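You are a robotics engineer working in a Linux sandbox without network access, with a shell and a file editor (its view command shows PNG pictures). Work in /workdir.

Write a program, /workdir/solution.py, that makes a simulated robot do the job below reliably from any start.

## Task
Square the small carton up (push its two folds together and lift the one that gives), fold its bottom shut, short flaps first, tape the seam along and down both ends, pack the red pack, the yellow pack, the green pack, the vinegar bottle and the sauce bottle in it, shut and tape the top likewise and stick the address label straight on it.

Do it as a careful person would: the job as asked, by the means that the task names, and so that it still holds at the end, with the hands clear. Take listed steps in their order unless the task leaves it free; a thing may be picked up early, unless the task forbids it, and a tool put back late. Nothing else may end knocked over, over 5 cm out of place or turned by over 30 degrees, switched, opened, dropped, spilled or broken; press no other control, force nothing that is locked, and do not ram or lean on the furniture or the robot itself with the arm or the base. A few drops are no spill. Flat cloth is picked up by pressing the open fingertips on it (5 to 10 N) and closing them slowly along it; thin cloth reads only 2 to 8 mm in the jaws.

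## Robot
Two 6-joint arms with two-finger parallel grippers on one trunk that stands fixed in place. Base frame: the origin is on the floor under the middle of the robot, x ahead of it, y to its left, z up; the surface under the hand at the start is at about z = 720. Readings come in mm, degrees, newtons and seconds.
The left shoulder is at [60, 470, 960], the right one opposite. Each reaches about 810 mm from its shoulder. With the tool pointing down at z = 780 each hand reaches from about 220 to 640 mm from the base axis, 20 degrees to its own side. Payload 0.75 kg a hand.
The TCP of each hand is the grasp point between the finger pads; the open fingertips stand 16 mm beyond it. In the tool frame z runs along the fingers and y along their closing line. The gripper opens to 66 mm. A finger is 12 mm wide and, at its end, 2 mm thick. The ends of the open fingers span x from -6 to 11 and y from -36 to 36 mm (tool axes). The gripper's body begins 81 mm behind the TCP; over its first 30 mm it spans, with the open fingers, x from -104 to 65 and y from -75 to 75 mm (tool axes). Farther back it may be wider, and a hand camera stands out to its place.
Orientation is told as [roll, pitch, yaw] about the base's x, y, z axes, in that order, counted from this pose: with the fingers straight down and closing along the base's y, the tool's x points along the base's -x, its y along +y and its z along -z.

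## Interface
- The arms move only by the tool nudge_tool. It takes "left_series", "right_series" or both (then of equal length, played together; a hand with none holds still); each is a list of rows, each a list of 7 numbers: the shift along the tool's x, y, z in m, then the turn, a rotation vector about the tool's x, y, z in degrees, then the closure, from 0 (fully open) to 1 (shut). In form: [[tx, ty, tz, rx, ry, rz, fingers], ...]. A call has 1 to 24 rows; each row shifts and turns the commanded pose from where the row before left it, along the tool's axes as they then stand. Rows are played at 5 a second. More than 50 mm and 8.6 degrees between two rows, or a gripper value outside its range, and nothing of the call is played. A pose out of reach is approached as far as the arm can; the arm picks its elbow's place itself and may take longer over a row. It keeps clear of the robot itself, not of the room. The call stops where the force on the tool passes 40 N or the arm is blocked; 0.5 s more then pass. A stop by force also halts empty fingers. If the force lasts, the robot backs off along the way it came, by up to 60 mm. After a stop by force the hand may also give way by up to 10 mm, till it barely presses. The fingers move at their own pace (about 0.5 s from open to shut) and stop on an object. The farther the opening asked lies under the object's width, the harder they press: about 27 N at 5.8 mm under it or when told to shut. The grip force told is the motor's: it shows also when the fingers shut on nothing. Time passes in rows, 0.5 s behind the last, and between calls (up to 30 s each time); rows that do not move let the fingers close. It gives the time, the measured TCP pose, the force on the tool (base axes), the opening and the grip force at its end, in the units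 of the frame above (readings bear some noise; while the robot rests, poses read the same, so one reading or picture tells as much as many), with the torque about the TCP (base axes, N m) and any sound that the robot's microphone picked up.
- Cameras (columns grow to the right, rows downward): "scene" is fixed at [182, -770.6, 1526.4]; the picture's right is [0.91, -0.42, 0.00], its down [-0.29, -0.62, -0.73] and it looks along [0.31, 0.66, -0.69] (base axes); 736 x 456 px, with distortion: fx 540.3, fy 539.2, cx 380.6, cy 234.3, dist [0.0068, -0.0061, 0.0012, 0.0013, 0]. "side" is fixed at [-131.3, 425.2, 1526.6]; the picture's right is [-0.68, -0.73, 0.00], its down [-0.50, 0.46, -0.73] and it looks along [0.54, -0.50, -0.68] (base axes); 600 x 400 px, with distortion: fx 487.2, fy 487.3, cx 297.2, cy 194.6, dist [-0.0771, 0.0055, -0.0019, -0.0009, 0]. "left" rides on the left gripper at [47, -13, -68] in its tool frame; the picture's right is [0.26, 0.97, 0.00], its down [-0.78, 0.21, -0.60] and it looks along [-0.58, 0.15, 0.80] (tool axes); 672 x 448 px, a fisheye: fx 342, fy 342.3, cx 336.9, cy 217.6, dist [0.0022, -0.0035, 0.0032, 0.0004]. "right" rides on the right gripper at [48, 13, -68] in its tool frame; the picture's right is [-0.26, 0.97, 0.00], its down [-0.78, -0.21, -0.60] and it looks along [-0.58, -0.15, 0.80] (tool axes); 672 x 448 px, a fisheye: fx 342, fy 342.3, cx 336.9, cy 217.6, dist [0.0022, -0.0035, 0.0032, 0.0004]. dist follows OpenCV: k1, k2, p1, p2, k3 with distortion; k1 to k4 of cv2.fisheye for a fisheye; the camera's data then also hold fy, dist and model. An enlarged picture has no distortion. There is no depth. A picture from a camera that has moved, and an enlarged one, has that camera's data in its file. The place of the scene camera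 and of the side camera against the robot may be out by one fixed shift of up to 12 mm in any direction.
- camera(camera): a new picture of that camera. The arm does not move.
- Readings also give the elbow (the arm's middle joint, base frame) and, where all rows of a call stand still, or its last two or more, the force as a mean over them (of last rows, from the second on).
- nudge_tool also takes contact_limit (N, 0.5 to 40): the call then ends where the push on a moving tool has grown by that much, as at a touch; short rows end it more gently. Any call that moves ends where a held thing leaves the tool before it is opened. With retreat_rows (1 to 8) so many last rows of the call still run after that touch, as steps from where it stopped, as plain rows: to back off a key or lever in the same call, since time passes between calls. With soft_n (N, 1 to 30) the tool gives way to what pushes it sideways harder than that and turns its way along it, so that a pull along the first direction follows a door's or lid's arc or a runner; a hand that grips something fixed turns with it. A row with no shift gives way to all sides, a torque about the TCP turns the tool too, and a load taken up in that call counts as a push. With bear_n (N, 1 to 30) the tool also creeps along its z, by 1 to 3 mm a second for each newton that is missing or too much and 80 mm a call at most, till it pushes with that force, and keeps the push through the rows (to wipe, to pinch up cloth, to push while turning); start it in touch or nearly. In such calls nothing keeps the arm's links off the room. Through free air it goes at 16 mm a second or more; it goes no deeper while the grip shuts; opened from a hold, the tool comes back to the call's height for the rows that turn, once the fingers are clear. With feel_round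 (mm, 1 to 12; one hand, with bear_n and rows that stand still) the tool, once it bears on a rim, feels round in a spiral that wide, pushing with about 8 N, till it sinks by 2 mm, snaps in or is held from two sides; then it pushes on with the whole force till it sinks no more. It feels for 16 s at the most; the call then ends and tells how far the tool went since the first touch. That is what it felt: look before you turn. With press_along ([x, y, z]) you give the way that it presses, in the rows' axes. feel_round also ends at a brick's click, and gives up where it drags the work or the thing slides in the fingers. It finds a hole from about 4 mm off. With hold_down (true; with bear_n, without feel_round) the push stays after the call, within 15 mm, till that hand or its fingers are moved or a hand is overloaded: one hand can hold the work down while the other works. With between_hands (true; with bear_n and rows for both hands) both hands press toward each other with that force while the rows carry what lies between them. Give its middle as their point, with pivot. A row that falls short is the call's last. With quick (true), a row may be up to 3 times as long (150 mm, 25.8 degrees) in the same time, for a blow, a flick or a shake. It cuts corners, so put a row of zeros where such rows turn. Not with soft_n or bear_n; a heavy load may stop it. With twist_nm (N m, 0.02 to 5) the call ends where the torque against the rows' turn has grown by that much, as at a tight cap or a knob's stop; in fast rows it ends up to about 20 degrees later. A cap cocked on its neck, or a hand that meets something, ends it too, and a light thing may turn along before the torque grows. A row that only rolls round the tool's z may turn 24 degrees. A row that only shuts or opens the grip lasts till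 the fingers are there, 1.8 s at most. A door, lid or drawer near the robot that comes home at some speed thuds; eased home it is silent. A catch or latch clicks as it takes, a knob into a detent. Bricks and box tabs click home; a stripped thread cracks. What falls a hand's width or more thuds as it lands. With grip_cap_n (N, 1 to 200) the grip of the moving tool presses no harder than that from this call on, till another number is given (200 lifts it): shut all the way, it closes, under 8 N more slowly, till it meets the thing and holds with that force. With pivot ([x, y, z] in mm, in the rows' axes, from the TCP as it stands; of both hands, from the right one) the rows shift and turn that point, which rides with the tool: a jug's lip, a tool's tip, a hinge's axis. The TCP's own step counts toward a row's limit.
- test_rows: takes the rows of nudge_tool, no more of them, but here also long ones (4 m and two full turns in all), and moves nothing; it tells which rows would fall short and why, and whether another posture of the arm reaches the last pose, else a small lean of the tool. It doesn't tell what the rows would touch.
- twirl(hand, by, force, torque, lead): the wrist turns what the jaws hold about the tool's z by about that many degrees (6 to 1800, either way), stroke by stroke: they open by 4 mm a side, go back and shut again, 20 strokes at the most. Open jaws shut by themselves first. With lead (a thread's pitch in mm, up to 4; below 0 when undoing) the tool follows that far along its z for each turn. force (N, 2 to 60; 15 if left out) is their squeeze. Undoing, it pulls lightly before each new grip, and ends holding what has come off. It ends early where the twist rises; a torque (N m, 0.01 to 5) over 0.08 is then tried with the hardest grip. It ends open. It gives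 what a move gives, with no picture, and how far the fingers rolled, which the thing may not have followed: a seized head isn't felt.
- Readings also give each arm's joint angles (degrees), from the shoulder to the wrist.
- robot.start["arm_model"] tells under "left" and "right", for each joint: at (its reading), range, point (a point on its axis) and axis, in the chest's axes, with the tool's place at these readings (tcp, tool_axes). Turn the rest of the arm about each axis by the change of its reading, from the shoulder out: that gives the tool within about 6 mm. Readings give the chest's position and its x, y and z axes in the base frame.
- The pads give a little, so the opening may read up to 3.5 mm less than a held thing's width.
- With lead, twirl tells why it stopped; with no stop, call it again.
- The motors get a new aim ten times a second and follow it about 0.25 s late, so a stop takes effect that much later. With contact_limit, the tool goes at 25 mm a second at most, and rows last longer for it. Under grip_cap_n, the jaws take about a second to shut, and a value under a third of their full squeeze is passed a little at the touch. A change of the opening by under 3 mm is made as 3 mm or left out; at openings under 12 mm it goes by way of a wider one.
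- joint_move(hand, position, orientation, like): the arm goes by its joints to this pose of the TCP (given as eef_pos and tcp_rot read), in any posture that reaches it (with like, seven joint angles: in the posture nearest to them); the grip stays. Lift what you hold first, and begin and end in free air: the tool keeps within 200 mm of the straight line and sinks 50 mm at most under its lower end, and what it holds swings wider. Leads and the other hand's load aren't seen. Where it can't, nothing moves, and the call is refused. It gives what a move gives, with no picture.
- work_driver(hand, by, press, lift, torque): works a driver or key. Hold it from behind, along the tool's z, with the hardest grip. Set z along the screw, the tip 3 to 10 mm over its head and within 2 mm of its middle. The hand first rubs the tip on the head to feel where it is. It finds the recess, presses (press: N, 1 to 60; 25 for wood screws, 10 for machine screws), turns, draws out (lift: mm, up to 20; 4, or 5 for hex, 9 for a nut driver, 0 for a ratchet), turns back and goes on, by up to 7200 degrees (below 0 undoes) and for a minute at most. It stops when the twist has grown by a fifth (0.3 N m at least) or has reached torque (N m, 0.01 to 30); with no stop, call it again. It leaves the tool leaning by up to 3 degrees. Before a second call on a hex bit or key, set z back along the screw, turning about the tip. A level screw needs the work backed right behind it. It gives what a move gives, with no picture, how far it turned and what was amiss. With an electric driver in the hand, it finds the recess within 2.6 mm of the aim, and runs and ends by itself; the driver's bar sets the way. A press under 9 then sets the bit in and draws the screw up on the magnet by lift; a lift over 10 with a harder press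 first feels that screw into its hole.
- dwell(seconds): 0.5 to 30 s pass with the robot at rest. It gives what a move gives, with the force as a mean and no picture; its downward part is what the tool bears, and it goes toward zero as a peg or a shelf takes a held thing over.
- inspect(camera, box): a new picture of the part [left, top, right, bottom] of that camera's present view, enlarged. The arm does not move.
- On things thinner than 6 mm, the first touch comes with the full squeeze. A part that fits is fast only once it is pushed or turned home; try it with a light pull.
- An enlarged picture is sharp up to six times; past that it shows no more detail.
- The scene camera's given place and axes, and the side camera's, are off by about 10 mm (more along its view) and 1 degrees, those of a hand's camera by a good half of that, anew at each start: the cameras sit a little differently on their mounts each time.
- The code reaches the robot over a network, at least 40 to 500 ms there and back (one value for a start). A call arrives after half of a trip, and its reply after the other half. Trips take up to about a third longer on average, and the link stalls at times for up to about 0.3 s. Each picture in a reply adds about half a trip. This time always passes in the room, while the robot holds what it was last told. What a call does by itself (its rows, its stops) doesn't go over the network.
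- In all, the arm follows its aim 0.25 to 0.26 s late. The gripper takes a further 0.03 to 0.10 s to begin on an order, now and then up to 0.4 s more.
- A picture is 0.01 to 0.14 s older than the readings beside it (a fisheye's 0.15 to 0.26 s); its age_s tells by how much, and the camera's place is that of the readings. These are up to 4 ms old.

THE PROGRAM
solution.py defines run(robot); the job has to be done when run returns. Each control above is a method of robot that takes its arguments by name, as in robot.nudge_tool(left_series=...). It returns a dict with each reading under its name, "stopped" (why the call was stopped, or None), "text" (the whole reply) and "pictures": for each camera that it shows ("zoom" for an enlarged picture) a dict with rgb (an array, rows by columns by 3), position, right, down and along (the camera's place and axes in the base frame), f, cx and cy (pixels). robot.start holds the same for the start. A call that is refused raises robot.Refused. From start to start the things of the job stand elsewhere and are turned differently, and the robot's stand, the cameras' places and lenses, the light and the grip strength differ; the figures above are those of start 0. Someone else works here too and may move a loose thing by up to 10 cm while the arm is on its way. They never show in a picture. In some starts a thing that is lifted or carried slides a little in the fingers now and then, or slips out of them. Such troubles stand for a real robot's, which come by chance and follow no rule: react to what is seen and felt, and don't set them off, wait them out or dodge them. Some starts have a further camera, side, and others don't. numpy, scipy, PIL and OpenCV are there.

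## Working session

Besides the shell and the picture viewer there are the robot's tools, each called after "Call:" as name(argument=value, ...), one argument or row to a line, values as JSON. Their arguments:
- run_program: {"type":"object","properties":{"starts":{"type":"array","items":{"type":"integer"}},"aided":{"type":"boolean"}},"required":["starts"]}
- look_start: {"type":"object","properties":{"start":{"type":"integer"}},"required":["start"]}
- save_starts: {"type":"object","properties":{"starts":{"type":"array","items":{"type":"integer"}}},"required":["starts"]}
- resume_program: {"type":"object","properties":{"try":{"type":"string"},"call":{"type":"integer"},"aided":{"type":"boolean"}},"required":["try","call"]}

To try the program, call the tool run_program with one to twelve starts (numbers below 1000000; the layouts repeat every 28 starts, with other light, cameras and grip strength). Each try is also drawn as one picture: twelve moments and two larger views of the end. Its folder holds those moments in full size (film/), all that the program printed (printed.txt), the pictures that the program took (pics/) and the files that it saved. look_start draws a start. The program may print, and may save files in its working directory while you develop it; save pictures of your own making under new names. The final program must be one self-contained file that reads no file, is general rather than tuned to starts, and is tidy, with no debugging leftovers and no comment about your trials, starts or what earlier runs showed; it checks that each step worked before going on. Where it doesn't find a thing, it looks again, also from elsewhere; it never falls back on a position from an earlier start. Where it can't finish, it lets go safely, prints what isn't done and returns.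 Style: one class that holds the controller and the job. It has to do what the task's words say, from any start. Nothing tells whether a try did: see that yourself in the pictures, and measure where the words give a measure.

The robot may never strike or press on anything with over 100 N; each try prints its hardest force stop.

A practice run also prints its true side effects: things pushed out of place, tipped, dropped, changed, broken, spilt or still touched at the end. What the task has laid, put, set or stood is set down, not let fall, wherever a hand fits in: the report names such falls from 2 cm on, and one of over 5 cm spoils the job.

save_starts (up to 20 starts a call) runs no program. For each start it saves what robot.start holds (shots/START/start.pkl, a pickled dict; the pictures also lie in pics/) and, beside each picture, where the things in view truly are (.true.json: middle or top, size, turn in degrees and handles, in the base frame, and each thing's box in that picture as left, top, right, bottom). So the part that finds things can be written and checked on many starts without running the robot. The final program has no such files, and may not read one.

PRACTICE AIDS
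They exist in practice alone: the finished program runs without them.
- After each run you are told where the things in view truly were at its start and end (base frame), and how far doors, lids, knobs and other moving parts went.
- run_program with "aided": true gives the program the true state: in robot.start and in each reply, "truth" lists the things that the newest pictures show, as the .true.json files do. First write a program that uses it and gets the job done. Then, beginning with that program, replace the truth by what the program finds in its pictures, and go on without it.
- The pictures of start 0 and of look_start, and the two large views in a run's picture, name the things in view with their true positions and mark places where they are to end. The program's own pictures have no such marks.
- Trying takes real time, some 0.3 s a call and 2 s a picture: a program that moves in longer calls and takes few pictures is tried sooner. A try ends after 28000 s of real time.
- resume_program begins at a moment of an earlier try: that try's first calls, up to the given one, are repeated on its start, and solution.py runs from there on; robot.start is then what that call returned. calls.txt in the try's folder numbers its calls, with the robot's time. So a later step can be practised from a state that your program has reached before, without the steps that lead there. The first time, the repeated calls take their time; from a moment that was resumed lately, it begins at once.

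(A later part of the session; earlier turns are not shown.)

```bash
cd /workdir; ls runs | tail -15; wc -l src/*.py final.py; for s in 201 212 213; do echo "=== $s"; grep -n -i -E "trouble|STOP|SHORT |BARRED|MISS|GIVEN|FAILED|while|Error|taped|silence|stuck|bed|^label|at call" runs/107_start$s/log.txt | grep -v -E "^[0-9]+:      " | cut -c1-170; done
```

```text
106_start177
106_start190
106_start195
107_start196
107_start198
107_start200
107_start201
107_start202
107_start205
107_start206
107_start208
107_start210
107_start211
107_start212
107_start213
   183 src/a_base.py
    48 src/b_const.py
    71 src/c_optics.py
    91 src/d_shapes.py
   218 src/e_models.py
   190 src/m_carry.py
   180 src/m_control.py
   127 src/m_find.py
   128 src/m_flaps.py
    72 src/m_hold.py
    60 src/m_job.py
   129 src/m_label.py
    91 src/m_pack.py
   133 src/m_plan.py
   122 src/m_sight.py
   158 src/m_square.py
   127 src/m_tape.py
  2101 final.py
  4229 total
=== 201
143:silence 44
160:taped [1. 1. 1.]
371:silence 44
386:taped [1. 1. 1.]
400:label (40, 1, 2, 9, 55)
404:bed 0.00
406:   SHORT 1065 left hand out of reach, approached as far as the arm can row 1 (row 1: the arm would meet the other arm; short by 9.0 mm and 1.0 degrees)
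407:   at call 1065 in drive < follow < move < lay_label < stick_label
408:Trouble in sticking the label on: a move fell short
409:   STOP 1067 stopped in row 8 (left hand): the force on the tool passed its limit at 40 N (the readings are from after the stop) (hand on the other arm);
410:While letting go: a move ended early (stopped in row 8 (left hand): the force on the tool passed its limit at 40 N (the readings are from after the stop) (hand on the
412:   MISS label [1079, 1082] 0.17 at [ 341 -376  799] -80 moved [-2.9 -1.9  1.6] -0.3 err [  52.3    2.3 -167.3] 80.9
413:   MISS label [1079, 1082, 1085] 0.17 at [ 342 -375  799] -80 moved [-2.7 -1.7  1.4] -0.3 err [-100.5   53.5 -173.5] -24.2
414:   MISS label [1082, 1085, 1088] 0.21 at [ 341 -376  798] -80 moved [-2.9 -1.8  1.3] -0.2 err [  -7.7    7.5 -250.6] -71.0
415:   at call 1088 in look_for < take_label < stick_label
416:Trouble in sticking the label on: the label is not to be seen
418:   MISS label [1102, 1105] 0.17 at [ 341 -376  799] -80 moved [-2.9 -2.1  1.4] -0.2 err [  47.3   -0.8 -168.4] 82.0
419:   MISS label [1102, 1105, 1108] 0.17 at [ 341 -376  799] -80 moved [-2.8 -1.8  1.4] -0.3 err [-101.6   54.4 -171.5] -24.1
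420:   MISS label [1105, 1108, 1111] 0.21 at [ 341 -376  799] -80 moved [-2.8 -1.8  1.4] -0.1 err [  -7.5    8.5 -251.5] -71.0
421:   at call 1111 in look_for < take_label < stick_label
422:GIVEN UP sticking the label on the label is not to be seen
423:FAILED sticking the label on
=== 212
125:silence 42
142:taped [1. 1. 1.]
392:silence 43
407:taped [1. 1. 1.]
410:label (40, -1, 22, 9, 55)
414:bed 0.00
416:   SHORT 1116 left hand out of reach, approached as far as the arm can row 2 (row 2: the arm would meet the other arm; short by 10.0 mm and 1.0 degrees)
417:   at call 1116 in drive < follow < move < settle < come_down < lay_label < stick_label
418:Trouble in sticking the label on: a move fell short
419:   STOP 1117 stopped in row 2 (left hand): the arm was blocked (hand on the other arm); the commanded pose is now the measured one
420:   SHORT 1117 left hand out of reach, approached as far as the arm can row 1 (row 1: the arm would meet the other arm; short by 7.0 mm and 1.0 degrees)
421:While letting go: a move ended early (stopped in row 2 (left hand): the arm was blocked (hand on the other arm); the commanded pose is now the measured one)
422:   MISS box [1125, 1126] 0.17 at [ 391 -101  795] -44 moved [-38.1  44.7   1. ] -2.6 err [17.5 24.9  4.9] -0.3 sh 0 [90 90 90 90 90 90 90 90] | btf:90 fbf:90 ftf:90 l
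423:   MISS box [1126, 1129, 1130] 0.12 at [ 409 -161  791] -44 moved [-20.6 -15.6  -3.3] -2.7 err [ 35.1 -35.5   0.6] -0.3 sh 0 [90 90 90 90 90 90 90 90] | btf:90 ftf:90
425:   MISS label [1139, 1142] 0.17 at [ 600 -317  799] -94 moved [1.  1.8 2.7] -1.4 err [  96.3   65.8 -105.9] 61.3
426:   MISS label [1139, 1142, 1145] 0.15 at [ 600 -317  799] -94 moved [1.1 1.9 2.8] -1.4 err [   9.4   95.9 -120.8] -82.7
427:   MISS label [1142, 1145, 1148] 0.18 at [ 601 -316  798] -94 moved [2.2 3.2 1.3] -1.6 err [  62.4   60.2 -206.3] 75.1
428:   at call 1148 in look_for < take_label < stick_label
429:Trouble in sticking the label on: the label is not to be seen
431:   MISS label [1162, 1165] 0.17 at [ 600 -317  799] -94 moved [0.8 1.9 2.9] -1.3 err [  89.    81.9 -103.7] 61.3
432:   MISS label [1162, 1165, 1168] 0.16 at [ 601 -317  799] -94 moved [1.5 2.4 2.6] -1.6 err [  14.7   77.3 -120. ] -46.9
433:   MISS label [1165, 1168, 1171] 0.20 at [ 601 -315  798] -94 moved [2.1 3.6 1.7] -1.9 err [  65.4   63.5 -206.9] 73.8
434:   at call 1171 in look_for < take_label < stick_label
435:GIVEN UP sticking the label on the label is not to be seen
436:FAILED sticking the label on
=== 213
122:   at call 277 in drive < follow < roll_tape < roll_tape < tape_seam
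123:Trouble in taping the bottom: a pose is out of the right arm's reach
124:   STOP 280 stopped in row 6 (right hand): the force on the tool passed its limit at 40 N (the readings are from after the stop); the commanded pose is 
125:While letting go: a move ended early (stopped in row 6 (right hand): the force on the tool passed its limit at 40 N (the readings are from after the stop); the comman
156:   at call 367 in drive < follow < roll_tape < roll_tape < tape_seam
157:Trouble in taping the bottom: a pose is out of the right arm's reach
176:   STOP 446 stopped in row 3 (right hand): the held thing left the tool; the commanded pose is now the measured one
177:   at call 446 in drive < follow < roll_tape < roll_tape < start_tape < tape_seam
178:GIVEN UP taping the bottom a move ended early (stopped in row 3 (right hand): the held thing left the tool; the commanded pose is now the measured one)
179:FAILED taping the bottom
```

```bash
cd /workdir; cat src/m_label.py src/m_job.py
```

```text
    # ------------------------------------------------------------------ the label

    @staticmethod
    def label_pinch(pitch, slant, side):
        """Tool pose, in the label's frame, that pinches its free end and bends it up by the pitch."""
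        return pose((0, -19, 0), rot(X, -pitch)) @ touching((0, -23, 0), rot(Z, slant) @ axes(Y, x=side * X), TIP)

    def plan_label(self):
        """The room for peeling the label off and rolling it onto the box, and how to do both.

        The first way is given in the label's frame, with the opening at which the lower finger passes
        under its end; the second in the box's, with the label's place.
        """
        box, label, blocks, best = self.frame('box'), self.things['label'], self.obstacles('label'), (-np.inf,)
        peel = pose([(0, 0, -9), (0, 0, 0), (0, -6, 16), (0, -18, 42), (0, -30, 70), (0, -36, 100)])
        roll = pose([(0, 76 - 76 * cos(a), 76 * sin(a) + 1.5 + 30 * (a > 50)) for a in (51, 50, 40, 30, 20, 10, 0)])
        places = [pose((0, w, 70), rot(Z, yaw)) for w in (33, -33) for yaw in (90, -90)]
        for slant, side in itertools.product((0, -20, 20, -40, 40, -60, 60), (1, -1)):
            takes, lays = [], []
            for pitch, bend in itertools.product((25, 34, 43), (1, -1)):
                way, opening = peel @ self.label_pinch(pitch, slant, side), 76 * sin(pitch) - 18 * cos(pitch) + 16
                way = np.concatenate([[way[0] @ pose(-35 * Z)], way])
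                room = ease('right', label @ way, hand_points(opening, 18), blocks, bend)
                takes.append((min(room, 18) - abs(pitch - 30) / 6 + bend, room, (way, bend, opening)))
            for at, pitch, bend in itertools.product(places, (34, 42), (1, -1)):
                way = at @ roll @ self.label_pinch(pitch, slant, side)
                way = np.concatenate([way, [way[-1] @ pose(-35 * Z)]])
                room = ease('right', box @ way, hand_points(32, 18), blocks, bend) + 6
                lays.append((min(room, 14) - abs(pitch - 32) / 3 + bend, room, (way, bend, at)))
            take, lay = (max(options, key=lambda option: option[0]) for options in (takes, lays))
            room = min(take[1], lay[1])
            score = take[0] + lay[0] - abs(slant) / 10 + 3 * min(room - 4, 0)
            if score > best[0]:
                best = (score, room, take[2], lay[2])
                self.dbg=(slant,side,round(float(take[1])),round(float(lay[1])),round(take[2][2]))  # dev
        return best[1:]

    def make_room_for_label(self):
        """Shifts the box to where it neither bars the way to the label nor is out of the way itself."""
        box, rooms = self.things['box'], []
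        places = np.r_[box[:2, 3], yaw_of(box)] + [(x, y, 0) for y in (45, 90, -45) for x in (0, -35, 35)]
        for x, y, yaw in places:
            self.things['box'] = level(x, y, box[2, 3], yaw)
            rooms.append(min(self.plan_label()[0], 12))
        self.things['box'], order = box, np.argsort(np.negative(rooms), kind='stable')
        self.shift_box(0, places[order], np.array(rooms)[order])

    def peel_label(self, way, bend, opening):
        """Pinches the label's free end and lifts it off its feeder."""
        self.travel({'right': inverse('right', self.things['label'] @ way[0], bend)}, opening={'right': opening})
        self.settle({'right': self.things['label'] @ way[0]})
        self.confirm('label', 'right')
        way = self.things['label'] @ way
        self.settle({'right': way[1]})
        self.move({'right': way[2]}, rows=3, opening={'right': [opening - 12, 8, 0]})
        self.move({'right': way[2]}, rows=3)
        self.lab('shut',self.things['label'])  # dev
        for T in way[3:]:
            self.move({'right': T}, step=6)
        self.lab('off',self.things['label'])  # dev
        bed = place(self.things['label'], block_points((-25, 25), (10, 45), (0, 0), 12))
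        print('bed %.2f'%vote(likeness(seen_at(self.photos('right'), bed), 'white')).mean())  # dev
        if vote(likeness(seen_at(self.photos('right'), bed), 'white')).mean() > 0.4:
            self.move({'right': way[-1]}, rows=3, opening={'right': opening})
            raise Trouble('the label has stayed on its feeder')
        self.held['right'] = block_points((-60, 60), (-25, 25), (20, 115), 40)

    def lay_label(self, way, bend, at):
        """Rolls the label onto the box. The left hand holds it down while the right one lets go."""
        box = self.frame('box')
        self.travel({'right': inverse('right', box @ way[0], bend)})
        self.settle({'right': box @ way[0]})
        self.settle({'right': box @ way[1]})
        self.held['right'] = np.zeros((0, 3))
        self.see('hover',box@at)  # dev
        for T in way[2:-1]:
            self.move({'right': box @ T}, rows=3)
        u, w, _ = place(at, (0, 12, 0))
        hold = box @ pose(w * Y) @ self.hold_touch(90, u)
        self.come_down({'left': pose(8 * Z) @ hold}, 30, 40)
        self.move({'left': hold}, rows=4, push={'left': (-8 * Z, TIP)})
        self.see('held',box@at)  # dev
        self.drive({'right': [self.goal['right']] * 3}, opening={'right': 12})
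        self.move({'right': box @ way[-1]}, step=5)
        self.see('out',box@at)  # dev
        self.draw_back('right')
        self.shift({'left': 30 * Z}, step=8, push={'left': NO_PUSH})
        self.rest('left')
        self.see('free',box@at)  # dev

    def press_label(self, w):
        """Dabs the label down from its middle to both ends."""
        dabs = [self.frame('box') @ touching((u, w, 70), axes(-Z + Y * tan(10), x=-X), TIP)
                for u in (0, -19, -38, -50, 19, 38, 50)]
        self.come_down({'right': pose(25 * Z) @ dabs[0]}, 30, 50)
        for T in dabs:
            self.move({'right': pose(25 * Z) @ T}, free=True)
            self.move({'right': T}, rows=4)
            self.move({'right': T}, rows=3, push={'right': (-10 * Z, TIP)})
            self.move({'right': pose(25 * Z) @ T}, rows=3, push={'right': NO_PUSH})

    def take_label(self):
        """Takes the label with a pinch from which it can be laid."""
        self.look_for('label', 'right')
        if self.plan_label()[0] < 4:
            self.make_room_for_label()
            self.rest()
        room, take, self.laying = self.plan_label()
        print('label', self.dbg)  # dev
        if room < -2:
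            raise Trouble('the label is out of reach')
        self.peel_label(*take)

    def stick_label(self):
        """Sticks the label along the box's top and makes sure that it lies there, straight."""
        self.rest()
        if not len(self.held['right']):
            self.take_label()
        self.lay_label(*self.laying)
        self.press_label(self.laying[2][1, 3])
        at, views = self.frame('box') @ self.laying[2], []
        self.see('done',at)  # dev
        for hand in ('right', 'left'):
            views += self.look(at[:3, 3], 270, {hand: 92 * SIDE[hand]}, 70)
            T, _, support = self.fit('stuck label', views, at, 9)
            print('stuck %.2f'%support,(inv(at)@T)[:3,3],round(yaw_of(inv(at)@T),1))  # dev
            if support > 0.25 and gap(T, at)[1] < 8:
                return
        raise Trouble('the label is not seen straight on the box')
    # ------------------------------------------------------------------ the job

    def survey(self):
        """Looks over the table with both hand cameras, calibrates the arms from the pictures and finds the things."""
        views = []
        for postures in SURVEY:
            self.swing(dict(zip(HANDS, np.array(postures, float))))
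            self.drive({h: [self.goal[h]] for h in HANDS})
            views += self.photos(*HANDS)
        if self.calibrate(views) < 200:
            raise Trouble('the cameras show too little to calibrate the arms')
        for view in views:
            view['image'] = past_fingers(view, self.gains[view['hand']])
        self.find_all(views)

    def steps(self):
        """The parts of the job, and the things that each needs to look for anew if it has to be tried again."""
        return [('finding the things', self.survey, ()),
                ('squaring the carton up', self.square_up, ('flat carton', 'box')),
                ('standing it bottom up', lambda: self.stand_box(-1), ('box',)),
                ('folding the bottom', self.fold_flaps, ('flaps',)),
                ('taping the bottom', self.tape_seam, ('flaps', 'gun')),
                ('turning the carton upright', lambda: self.stand_box(1), ('box',)),
                *((f'packing the {name}', lambda name=name: self.pack(name), ('box', name)) for name in STOWAGE),
                ('folding the top', self.fold_flaps, ('flaps',)),
                ('taping the top', self.tape_seam, ('flaps', 'gun')),
                ('sticking the label on', self.stick_label, ('box',)),
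                ('drawing the hands clear', self.rest, ())]

    def look_again(self, name):
        """Looks for a thing anew; for the box's upper flaps, at all the angles at which they may have been left."""
        self.folds = [(0, 0), (55, 0), (87, 29), (87, 52), (90, 90)] if name == 'flaps' else []
        name = 'box' if self.folds else name
        if name in self.things:
            self.look_for(name, *(HANDS if name in ('flat carton', 'box') else
                                  ['left' if self.things[name][1, 3] > 0 else 'right']))
            self.rest()
        self.folds = []

    def attempt(self, title, step, needs):
        """Does a step; if it fails, lets go, looks again and tries anew. False if that is no use."""
        for again in range(4):
            try:
                for hand in list(self.taken):
                    self.put_back(hand)
                for name in needs if again else ():
                    self.look_again(name)
                step()
                return True
            except Exception as trouble:
                print(f'Trouble in {title}: {trouble}')
                self.let_go()
        return False

    def work(self):
        steps = self.steps()
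        while steps and self.attempt(*steps[0]):
            del steps[0]
        left = ', '.join(title for title, _, _ in steps)
        print(f'Not done: {left}.' if steps else 'The carton is packed, taped and labelled.')
```

```bash
cd /workdir; cat src/a_base.py src/b_const.py src/m_control.py src/m_plan.py
```

```text
"""Squares up, tapes, packs and labels a small carton with two arms.

Lengths are in mm, angles in degrees, forces in N. A pose is a 4 x 4 matrix in
the base frame. The box frame has its origin in the middle of the four walls,
u along the seam (left end to right end), z up and w = z x u.
"""
import itertools

import cv2
import numpy as np
from scipy import ndimage
from scipy.spatial import ConvexHull
from scipy.spatial.transform import Rotation

X, Y, Z = np.eye(3)
HANDS = ('left', 'right')
SIDE = {'left': 1, 'right': -1}
TABLE = 720.0

# Arm: link lengths, joint ranges, and the servos' stiffness (N m/rad) and dead band.
UPPER_ARM, ELBOW_OFFSET, FOREARM, HAND = 300.0, 59.55, 300.0, 199.7
LOW = np.array([-175, -104, 2, -175, -105, -175.0])
HIGH = np.array([175, 70, 178, 175, 126, 175.0])
STIFFNESS = np.array([81, 300, 320, 68, 100, 7.5])
DEAD_BAND = np.array([0.16, 0.64, 0.48, 0.22, 0.2, 0.22])
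BACKLASH = 0.08
OPENING = 66.0
TIP = np.array([3, 0, 16.0])
END_TIP = np.array([-2, 0, 16.0])
NO_PUSH = (np.zeros(3), TIP)
NO_LOAD = (0.0, np.zeros(3))


class Trouble(Exception):
    """A step did not work."""


class Barred(Trouble):
    """The robot would not go the way that it was told."""


def unit(v):
    v = np.asarray(v, float)
    return v / np.linalg.norm(v, axis=-1, keepdims=True)


def length(v):
    return np.linalg.norm(v, axis=-1)


def sin(a):
    return np.sin(np.radians(a))


def cos(a):
    return np.cos(np.radians(a))


def tan(a):
    return np.tan(np.radians(a))


def atan(y, x):
    return np.degrees(np.arctan2(y, x))


def wrap(a, period=360):
    return (a + period / 2) % period - period / 2


def rot(axis, angle=1.0):
    """Rotation matrices about an axis, or from rotation vectors."""
    v = np.multiply.outer(angle, np.asarray(axis, float))
    return Rotation.from_rotvec(v.reshape(-1, 3), degrees=True).as_matrix().reshape(*v.shape, 3)


def rotvec(R):
    v = Rotation.from_matrix(R.reshape(-1, 3, 3)).as_rotvec(degrees=True)
    return v.reshape(R.shape[:-1])


def pose(p=(0, 0, 0), R=np.eye(3)):
    p = np.asarray(p, float)
    T = np.zeros(np.broadcast_shapes(p.shape[:-1], R.shape[:-2]) + (4, 4))
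    T[..., :3, :3], T[..., :3, 3], T[..., 3, 3] = R, p, 1
    return T


def level(x, y, z, yaw):
    return pose((x, y, z), rot(Z, yaw))


def yaw_of(T):
    return atan(T[1, 0], T[0, 0])


def inv(T):
    return np.linalg.inv(T)


def place(T, points):
    """Points of a frame (or of many frames) in the base frame."""
    points = np.asarray(points, float)
    shift = T[..., :3, 3] if points.ndim == 1 else T[..., None, :3, 3]
    return points @ np.swapaxes(T[..., :3, :3], -1, -2) + shift


def axes(z, x=None, y=None):
    """Rotation with the given z axis and its x or y as near as may be to the one given."""
    z = unit(z)
    y = unit(np.cross(z, x if y is None else np.cross(y, z)))
    return np.stack([np.cross(y, z), y, z], axis=-1)


def between(A, B, n):
    """n poses on the straight way from A to B, A left out."""
    k = np.arange(1, n + 1) / n
    return pose(A[:3, 3] + np.outer(k, B[:3, 3] - A[:3, 3]), A[:3, :3] @ rot(rotvec(A[:3, :3].T @ B[:3, :3]), k))


def gap(A, B):
    """Distance and angle between poses."""
    turn = np.swapaxes(A[..., :3, :3], -1, -2) @ B[..., :3, :3]
    return length(A[..., :3, 3] - B[..., :3, 3]), length(rotvec(turn))


def chain(hand, q):
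    """Joint points, joint axes and tool pose for joint angles of shape (..., 6)."""
    s, q = SIDE[hand], np.asarray(q, float)
    a = rot(-s * Z, q[..., 0])
    b = a @ rot(Y, q[..., 1])
    c = b @ rot(Y, q[..., 2] - 90)
    d = c @ rot(-s * X, q[..., 3])
    e = d @ rot(Y, q[..., 4])
    f = e @ rot(-s * X, q[..., 5])
    shoulder = np.broadcast_to([60.0, 470.0 * s, 960.0], q.shape[:-1] + (3,))
    elbow = shoulder + b @ [ELBOW_OFFSET, 0, UPPER_ARM]
    wrist = elbow + FOREARM * c[..., 0]
    points = np.stack([shoulder, shoulder, elbow, wrist, wrist, wrist], axis=-2)
    lines = np.stack([-s * a[..., 2], a[..., 1], a[..., 1], -s * c[..., 0], d[..., 1], -s * e[..., 0]], axis=-2)
    return points, lines, pose(wrist + HAND * f[..., 0], np.stack([-f[..., 2], f[..., 1], f[..., 0]], axis=-1))


def forward(hand, q):
    return chain(hand, q)[2]


def inverse(hand, T, bend=1):
    """Joint angles (elbow up; `bend` is the sign of the wrist's bend) for tool poses; NaN where out of reach."""
    s, upper = SIDE[hand], np.hypot(UPPER_ARM, ELBOW_OFFSET)
    v = place(T, [0, 0, -HAND]) - [60, 470 * s, 960]
    swing, rise, d = atan(v[..., 1], v[..., 0]), atan(v[..., 2], length(v[..., :2])), length(v)
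    far = d >= upper + FOREARM
    d = np.minimum(d, upper + FOREARM - 1e-6)
    up = rise + np.degrees(np.arccos(np.clip((upper ** 2 + d * d - FOREARM ** 2) / (2 * upper * d), -1, 1)))
    down = np.degrees(np.arccos(np.clip((FOREARM ** 2 + d * d - upper ** 2) / (2 * FOREARM * d), -1, 1))) - rise
    q2 = 90 - up - atan(ELBOW_OFFSET, UPPER_ARM)
    M = np.swapaxes(rot(Z, swing) @ rot(Y, down), -1, -2) @ T[..., :3, :3]
    q = np.stack([-s * swing, q2, 90 - q2 + down, -s * atan(bend * M[..., 1, 2], -bend * M[..., 2, 2]),
                  bend * np.degrees(np.arccos(np.clip(M[..., 0, 2], -1, 1))),
                  -s * atan(bend * M[..., 0, 1], -bend * M[..., 0, 0])], axis=-1)
    return np.where(far[..., None], np.nan, q)


def jacobian(hand, q, point=None):
    """Shift of a point on the tool (mm) and its turn, each per degree of the joints."""
    points, lines, T = chain(hand, q)
    point = T[..., :3, 3] if point is None else point
    shift = np.radians(np.cross(lines, point[..., None, :] - points))
    return np.swapaxes(np.concatenate([shift, lines], axis=-1), -1, -2)


def sag(hand, q):
    """How far the joints give under the arm's own weight."""
    points, lines, T = chain(hand, q)
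    wrist = points[..., 3, :]

    def torque(at):
        return np.cross(lines, at[..., None, :] - points)[..., 2] * -9.81e-3

    return (torque(wrist) * [0, 0, 0.277, 0, 0, 0]
            + torque(wrist + 100 * T[..., :3, 2]) * [0, 0.208, -0.101, 0.406, 0.246, 0]
            + torque(wrist - 30 * T[..., :3, 0]) * [0, 0, 0, 0, 0, 0.134])

# Pairs of postures (left, right) from which the table is surveyed and the arms are calibrated.
SURVEY = [((18, -10, 102, 13, 85, 18), (40, 25, 48, 18, 106, 45)),
          ((-39, -17, 132, 53, 86, 27), (73, 36, 52, -23, 113, 0)),
          ((28, 45, 35, 4, 113, 32), (23, 42, 46, 36, 88, 102)),
          ((65, 37, 64, -34, 114, -16), (28, -22, 142, 65, 39, 15)),
          ((61, 13, 82, 2, 67, -7), (49, -29, 128, -25, 68, 122)),
          ((45, 18, 72, 26, 74, 40), (-40, -10, 125, 35, 92, -5)),
          ((62, 49, 32, -15, 93, 127), (-17, 17, 84, 9, 87, -18)),
          ((26, 51, 43, 54, 74, 89), (7, 4, 92, 5, 88, 7))]
REST = np.array([25.0, -15, 100, 0, 95, 25])

# Outline of an open finger's end as its camera sees it (tool frame).
FINGER_OUTLINE = np.array([[[-9, 33.2, -19.4], [-2.4, 33.2, 13.6]], [[-1, 33.2, 15.6], [7.3, 33.2, 15.6]],
                           [[8.7, 34.6, 13.6], [15.3, 48.8, -19.4]]])

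PACKS = ('red pack', 'yellow pack', 'green pack')
BOTTLES = ('vinegar bottle', 'sauce bottle')
# Size of each thing's block, and its middle in the thing's frame.
SHAPES = {**{name: ((72, 35, 112), (0, 0, 56)) for name in PACKS},
          **{name: ((34, 34, 92), (0, 0, 46)) for name in BOTTLES},
          'tray': ((200, 250, 15), (0, 0, 7.5)), 'feeder': ((120, 118, 75), (0, 0, 37.5)),
          'label': ((100, 114, 4), (0, 0, 0)), 'gun': ((307, 125, 58), (0, 0, 29)),
          'flat carton': ((370, 286, 13), (0, 0, 6.5)), 'box': ((226, 156, 288), (0, 0, 0)),
          'card': ((200, 430, 40), (100, 0, 20)), 'card top': ((200, 430, 300), (160, 0, 150)),
          'far side': ((400, 2000, 300), (740, 0, 150))}

# The tape gun lies on its side; x runs from the handle to the roller.
ROLLER = np.array([140.5, -49.5, 29])
# The roller's way round the box, part by part: u, z, the handle's slope, and the push along u and z.
TAPE_WAY = {'show': [(175, 135, 82, 0, 0), (152, 100, 82, 0, 0)],
            'stick': [(150, 12, 82, 0, 0), (134, 12, 82, 0, 0), (124, 12, 82, -6, 0), (124, 14, 82, -8, 0),
                      (124, 18, 82, -10, 0), (124, 24, 82, -12, 0)],
            'up': [(124, 56, 82, -8, 0), (124, 72, 82, -3, 0), (122, 88, 82, 0, 0), (98, 90, 82, 0, 0)],
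            'along': [(97, 83, 82, 0, -7), (94, 83, 82, 0, -11), (67, 83, 81, 0, -11), (40, 83, 78, 0, -11)],
            'on': [(38, 83, 78, 0, -11), (5, 83, 67, 0, -11), (-30, 83, 56, 0, -11), (-62, 83, 47, 0, -10),
                   (-98, 83, 37, 0, -9), (-116, 83, 32, 0, -1), (-131, 70, 30, 0, 0)],
            'down': [(-128, 58, 30, 1, 0), (-124, 55, 30, 7, 0), (-124, 52, 30, 8, 0), (-124, 6, 30, 8, 0)],
            'cut': [(-124, 8, 38, 7, 0), (-124, 10, 46, 7, 0), (-124, 12, 52, 8, 0), (-125, 12, 58, 9, 0)],
            'off': [(-142, 14, 52, 0, 0), (-146, 70, 54, 0, 0), (-136, 116, 62, 0, 0)],
            'back': [(0, 130, 72, 0, 0), (120, 140, 80, 0, 0)]}
# How far the roller gives across the handle (mm/N) as the gun shifts between the pads.
GUN_GIVE = 1.6

# Where the goods stand in the box (u, w), their tilt as they are set down, and the right hand's grip on
# them (lean, offset). The gripper is nearly as long as the box and wider; so held, it clears the flaps.
STOWAGE = dict(zip(PACKS + BOTTLES, [(-53, -10, 9, 10, 27), (0, -10, 0, 10, 27), (53, -10, -9, 10, 27),
                                     (-21, 50, 0, 25, 0), (21, 50, 0, 25, 0)]))
    def __init__(self, robot):
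        self.robot = robot
        self.reply = robot.start
        self.heard = ''
        self.zero = {h: np.zeros(6) for h in HANDS}
        self.mount = {h: np.eye(4) for h in HANDS}
        self.gains = {h: np.ones(3) for h in HANDS}
        self.bias = {h: np.zeros(6) for h in HANDS}
        self.load = dict.fromkeys(HANDS, NO_LOAD)
        self.opening = {h: OPENING for h in HANDS}
        self.held = {h: np.zeros((0, 3)) for h in HANDS}
        self.things, self.shapes, self.taken = {}, dict(SHAPES), {}
        self.shear, self.flaps, self.rolls, self.folds, self.support = 0.0, np.zeros((2, 4)), [0], [], 0.0
        self.sunk, self.aside, self.silence, self.firmness, self.laying = 0.0, 0.0, [0.0], 1.0, None
        self.seat, self.aim, self.surety, self.goal, self.sense, self.push = {}, {}, {}, {}, {}, {}
        for hand in HANDS:
            self.restart(hand)

    # ------------------------------------------------------------------ arms

    def read_pose(self, hand):
        turn = Rotation.from_euler('xyz', self.reply[hand + '_tcp_rot'], degrees=True).as_matrix()
        return pose(self.reply[hand + '_eef_pos'], turn * [-1, 1, -1])

    def joints(self, hand):
        """True joint angles: the readings, sharpened by the pose reading, plus the zero errors."""
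        q = np.delete(np.array(self.reply[hand + '_joint angles'], float), 2)
        T, read = forward(hand, q), self.read_pose(hand)
        miss = np.r_[read[:3, 3] - T[:3, 3], rotvec(read[:3, :3] @ T[:3, :3].T)]
        J = jacobian(hand, q)
        return q + np.linalg.solve(J.T @ J + 0.05 * np.eye(6), J.T @ miss) + self.zero[hand]

    def tool(self, hand):
        return forward(hand, self.joints(hand))

    def wanted(self, hand):
        return forward(hand, self.goal[hand])

    def restart(self, hand):
        """Takes the measured pose as the commanded one, as the robot does after a stop."""
        self.aim[hand] = self.read_pose(hand)
        self.surety[hand] = np.diag([1e-4] * 3 + [0.02] * 3)
        self.goal[hand] = self.joints(hand)
        self.sense[hand] = np.zeros(6)
        self.push[hand] = NO_PUSH

    def give(self, hand, q, force, point):
        """Joint offsets at which the soft joints exert a force at a point of the tool."""
        J = np.degrees(jacobian(hand, q, place(forward(hand, q), point))[..., :3, :]) / 1000
        return np.degrees(np.einsum('...ij,...i->...j', J, force) / STIFFNESS)

    def shortfall(self, hand, directions):
        """The added force that would take out what the tool lags along some directions."""
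        q, point, D = self.goal[hand], self.push[hand][1], np.atleast_2d(directions)
        lag = place(self.wanted(hand), point) - place(self.tool(hand), point)
        softness = D @ jacobian(hand, q, place(self.wanted(hand), point))[:3] @ self.give(hand, q, D, point).T
        return np.linalg.solve(softness, D @ lag) @ D

    def strength(self, hand, q, force, point):
        """How many times a force the arm can exert before its command lies too far beyond the tool."""
        beyond = np.einsum('...ij,...j->...i', jacobian(hand, q)[..., :3, :], self.give(hand, q, force, point))
        return 50 / np.maximum(length(beyond), 1e-3)

    def bearable(self, push):
        """Pushes scaled down alike to what the arms can exert."""
        share = min(1, *(self.strength(h, self.goal[h], *p) for h, p in push.items()))
        return {h: (share * force, point) for h, (force, point) in push.items()}

    def commands(self, hand, path, push, free):
        """Joint commands that make up for dead band, sag, load and the push along a path."""
        last, sense, senses = self.joints(hand) if free else self.goal[hand], self.sense[hand], []
        for q in path:
            sense, last = np.clip(sense + (q - last) / 0.15, -1, 1), q
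            senses.append(sense)
        k = np.arange(1, len(path) + 1)[:, None] / len(path)
        weight, middle = self.load[hand]
        before = self.give(hand, path, *self.push[hand])
        offset = before + k * (self.give(hand, path, *push) - before) + self.give(hand, path, weight * Z, middle)
        self.goal[hand], self.sense[hand], self.push[hand] = path[-1], sense, push
        return path + DEAD_BAND * senses - sag(hand, path) - self.bias[hand] - self.zero[hand] + offset

    def drive(self, paths, opening=None, push=None, free=False, **options):
        """Plays joint paths of equal length. Openings and pushes are reached at the end.

        In free air the arms learn their steady error.
        """
        opening, push, rows = opening or {}, self.bearable(push) if push else {}, {}
        aims, widths = {}, {}
        for hand, path in paths.items():
            path = np.array(path, float)
            if np.isnan(path).any():
                raise Trouble(f'a pose is out of the {hand} arm\'s reach')
            command = self.commands(hand, path, push.get(hand, self.push[hand]), free)
            aims[hand] = np.concatenate([[self.aim[hand]], forward(hand, np.clip(command, LOW + 0.3, HIGH - 0.3))])
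            widths[hand] = np.broadcast_to(opening.get(hand, self.opening[hand]), len(path))
        sizes = np.max([np.maximum(d / 49, a / 8.4) for T in aims.values() for d, a in [gap(T[:-1], T[1:])]], axis=0)
        parts = np.maximum(np.ceil(sizes), 1).astype(int)
        for hand, T in aims.items():
            T = aims[hand] = np.concatenate([T[:1]] + [between(a, b, n) for a, b, n in zip(T, T[1:], parts)])
            steps = inv(T[:-1]) @ T[1:]
            widths[hand] = np.repeat(widths[hand], parts)
            closure = np.clip(1 - widths[hand] / OPENING, 0, 1)
            rows[hand] = np.column_stack([steps[:, :3, 3] / 1000, rotvec(steps[:, :3, :3]), closure])
        for first in range(0, parts.sum(), 24):
            last = min(first + 24, parts.sum())
            self.take(self.robot.nudge_tool(**{h + '_series': r[first:last].tolist() for h, r in rows.items()},
                                            **options))
            for hand in paths:
                self.aim[hand], self.opening[hand] = aims[hand][last], widths[hand][last - 1]
            if self.reply['stopped'] or any('approached' in key for key in self.reply):
                for hand in paths:
                    self.restart(hand)
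                if self.reply['stopped']:
                    raise Trouble(f"a move ended early ({self.reply['stopped']})")
                raise Barred('a move fell short')
        for hand in paths if free else ():
            self.learn(hand)

    def learn(self, hand):
        """Explains what a free arm misses its goal by: first as an error in the record of the commanded pose
        (rows are relative, so a wrong beginning stays), the rest as a steady error of each joint."""
        q = self.goal[hand]
        miss = self.joints(hand) - q
        if np.abs(miss).max() < 2.5 and abs(q[4]) > 12:
            effect = inv(jacobian(hand, q, np.zeros(3)))
            self.surety[hand] = 0.9 * self.surety[hand] + effect.T @ effect
            step = np.linalg.solve(self.surety[hand], effect.T @ (miss + self.bias[hand]))
            self.aim[hand] = pose(step[:3], rot(step[3:])) @ self.aim[hand]
            self.bias[hand] = self.bias[hand] + 0.4 * (miss - effect @ step)

    def take(self, reply):
        self.reply = reply
        self.heard += ''.join(line for line in reply['text'].split('\n') if line.startswith('heard'))

    def follow(self, poses, **options):
        """Plays tool poses, one row each."""
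        self.drive({h: inverse(h, np.array(T), np.sign(self.goal[h][4])) for h, T in poses.items()}, **options)

    def move(self, targets, step=30.0, rows=1, **options):
        """Moves the tools straight to their targets, at most `step` mm a row."""
        gaps = [gap(self.wanted(h), T) for h, T in targets.items()]
        rows = max(rows, *(int(np.ceil(max(d / step, a / 5.5))) for d, a in gaps))
        self.follow({h: between(self.wanted(h), T, rows) for h, T in targets.items()}, **options)

    def shift(self, shifts, **options):
        self.move({h: pose(v) @ self.wanted(h) for h, v in shifts.items()}, **options)

    def swing(self, postures, opening=None):
        """Moves the arms straight in joint space, through free air."""
        rows = 2
        for hand, q in postures.items():
            k, before = np.linspace(0, 1, 41), {h: self.goal[h] for h in postures}
            straight = np.flatnonzero(np.abs(before[hand][4] + k * (q[4] - before[hand][4]) - self.zero[hand][4]) < 11)
            if len(straight) and np.abs(q - before[hand]).max() > 0.1:
                first, last = k[max(straight[0] - 2, 0)], k[min(straight[-1] + 2, 40)]
                if first:
                    self.swing({h: a + first * (postures[h] - a) for h, a in before.items()})
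                self.leap(hand, before[hand] + last * (q - before[hand]))
                return self.swing(postures, opening)
            T = forward(hand, np.linspace(before[hand], q, 21))
            d, a = gap(T[:-1], T[1:])
            rows = max(rows, int(np.ceil(20 * max(d.max() / 38, a.max() / 6.8))))
        self.drive({h: np.linspace(self.goal[h], q, rows + 1)[1:] for h, q in postures.items()}, opening, free=True)

    def leap(self, hand, q):
        """Moves an arm by its joints: where the wrist is straight, a pose does not tell them where to go."""
        command = self.commands(hand, q[None], self.push[hand], True)[0]
        T = forward(hand, command)
        angles = Rotation.from_matrix(T[:3, :3] * [-1, 1, -1]).as_euler('xyz', degrees=True)
        try:
            self.take(self.robot.joint_move(hand=hand, position=T[:3, 3].tolist(), orientation=angles.tolist(),
                                            like=np.insert(command, 2, 0).tolist()))
        except self.robot.Refused as refusal:
            self.goal[hand] = self.joints(hand)
            raise Barred(refusal) from None
        self.aim[hand] = T
        print('   leap',hand,self.robot.n,q,self.joints(hand)-q)  # dev
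        if self.reply['stopped']:
            self.restart(hand)
            raise Trouble(f"a move ended early ({self.reply['stopped']})")
    # ------------------------------------------------------------------ getting about

    def obstacles(self, *but):
        """Blocks for the furniture and for all known things but the named ones."""
        blocks = [ROBOT_STAND] + ([] if 'table' in but else [TABLE_TOP])
        return blocks + [block(T, *self.shapes[name]) for name, T in self.things.items() if name not in but]

    def frame(self, name):
        """A thing's level frame."""
        return level(*self.things[name][:3, 3], yaw_of(self.things[name]))

    def inland(self, points):
        """How far points lie behind the table's near edge."""
        return place(inv(self.things['far side']), points)[..., 0]

    def clearance(self, paths, blocks):
        """Least room along joint paths, at each step, to the blocks and between the arms."""
        rooms = [apart(*(paths.get(h, self.goal[h]) for h in HANDS)) - 5]
        for hand, q in paths.items():
            points = np.concatenate([hand_points(self.opening[hand]), self.held[hand]])
            forearm = arm_balls(hand, q)[0][..., 5:10, :]
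            rooms += [distance(place(forward(hand, q), points), blocks), distance(forearm, blocks, 100.0) - 42]
        return np.min(rooms, axis=0)

    def raised(self, hand, q, height):
        """A posture above the given one, drawn toward the shoulder as far as the reach needs."""
        T = forward(hand, q)
        back = unit([60 - T[0, 3], 470 * SIDE[hand] - T[1, 3], 0])
        for pull in range(0, 160, 20):
            high = inverse(hand, pose(height * Z + pull * back) @ T, np.sign(q[4]))
            if joint_room(high[None]) > 4:
                return high
        return q

    def route(self, postures, blocks, detour=0):
        """A roomy way through joint space, as a list of postures for all the hands; None if there is none.

        A few plain ways are tried first; then the best of them is bent at random, as long as that helps.
        Each detour number gives another way, by a posture near the resting one.
        """
        hands, chance = list(postures), np.random.default_rng(detour)

        def judge(stops):
            path = np.concatenate([np.linspace(a, b, 16) for a, b in zip(stops, stops[1:])])
            room = self.clearance({h: path[:, k] for k, h in enumerate(hands)}, blocks)
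            gone = np.r_[0, np.cumsum(np.abs(np.diff(path, axis=0)).max(axis=(1, 2)))]
            lack = np.minimum(22, np.minimum(room[0] + gone, room[-1] + gone[-1] - gone)) - room
            return max(lack.max(), 4) + np.maximum(lack - 4, 0).mean(), room.min() - min(room[0], room[-1], 9), stops

        start, end, best = [self.goal[h] for h in hands], [postures[h] for h in hands], (np.inf,)
        middle = [chance.normal(REST, 5 * detour) for _ in hands]
        for rest, first, last in sorted(itertools.product({bool(detour), True}, (0, 70, 160), (0, 70, 160)),
                                        key=np.count_nonzero):
            stops = [start, [self.raised(h, q, first) for h, q in zip(hands, start)], middle,
                     [self.raised(h, q, last) for h, q in zip(hands, end)], end]
            best = min(best, judge(np.array(stops)[np.flatnonzero([1, first, rest, last, 1])]), key=lambda way: way[0])
            if best[0] < 4.5:
                break
        for spread in np.linspace(12, 3, 250):
            if best[0] < 9:
                break
            stops = best[2].copy()
            if len(stops) < 5:
                k = chance.integers(1, len(stops))
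                stops = np.insert(stops, k, (stops[k - 1] + stops[k]) / 2, axis=0)
            k = chance.integers(1, len(stops) - 1)
            stops[k] = np.clip(chance.normal(stops[k], spread), LOW + [10, 10, 22, 10, 10, 10], HIGH - 10)
            best = min(best, judge(stops), key=lambda way: way[0])
        return [dict(zip(hands, stop)) for stop in best[2][1:]] if best[1] > -3 else None

    def travel(self, targets, opening=None):
        """Brings hands to poses or postures by a clear way."""
        postures = {h: np.asarray(T, float) if np.ndim(T) == 1 else inverse(h, T) for h, T in targets.items()}
        if np.isnan(list(postures.values())).any():
            raise Trouble('a place is out of reach')
        for detour in range(4):
            stops = self.route(postures, self.obstacles(), detour)
            if stops is None and len(postures) > 1:
                return [self.travel({h: q}, opening) for h, q in
                        sorted(postures.items(), key=lambda item: self.route(dict([item]), self.obstacles()) is None)]
            try:
                for stop in stops or ():
                    self.swing(stop, opening=opening if stop is stops[-1] else None)
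            except Barred:
                print('   BARRED',self.robot.n)  # dev
                continue
            if stops:
                return
        raise Trouble('no clear way for the ' + next(iter(postures)) + ' arm')

    def settle(self, targets, tolerance=1.0, tries=3):
        """Moves in free air, then takes out what the readings show to be left."""
        self.move(targets, step=12, free=True)
        for _ in range(tries):
            off = {h: T for h, T in targets.items() if gap(self.tool(h), T)[0] > tolerance}
            if not off:
                break
            self.move(off, free=True)

    def lag(self, hand):
        """How far a tool is above where it should be."""
        return (self.tool(hand) - self.wanted(hand))[2, 3]

    def touch_down(self, *hands):
        """Lowers hands in short steps till they, or what they hold, rest on something within 36 mm."""
        self.shift(dict.fromkeys(hands, -6 * Z), rows=2)
        free = {h: np.clip(self.lag(h), -2, 1) + self.load[h][0] / 2 for h in hands}
        for _ in range(10):
            before = {h: self.lag(h) for h in hands}
            self.shift(dict.fromkeys(hands, -3 * Z))
            self.note('touch', hands)  # dev
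            hands = [h for h in hands if self.lag(h) < max(free[h] + 2.6, min(before[h] + 1.6, free[h] + 7))]
            if not hands:
                return
        raise Trouble('there is nothing to rest on')

    def hover(self, name, targets, opening):
        """Brings hands to poses, given in a thing's level frame, and makes sure from there where the thing is."""
        self.travel({h: self.frame(name) @ T for h, T in targets.items()}, opening=dict.fromkeys(targets, opening))
        self.settle({h: self.frame(name) @ T for h, T in targets.items()}, tolerance=2)
        self.confirm(name, *targets)
        return self.frame(name)

    def come_down(self, targets, height, opening):
        """Brings hands to poses in free air from straight above."""
        above = {h: pose(height * Z) @ T for h, T in targets.items()}
        self.travel(above, opening=dict.fromkeys(targets, opening))
        self.settle(above, tolerance=2)
        self.settle(targets, tolerance=2)

    def rest(self, *hands):
        self.travel({h: REST for h in hands or HANDS}, opening={h: OPENING for h in hands or HANDS
                                                                if not len(self.held[h])})
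```

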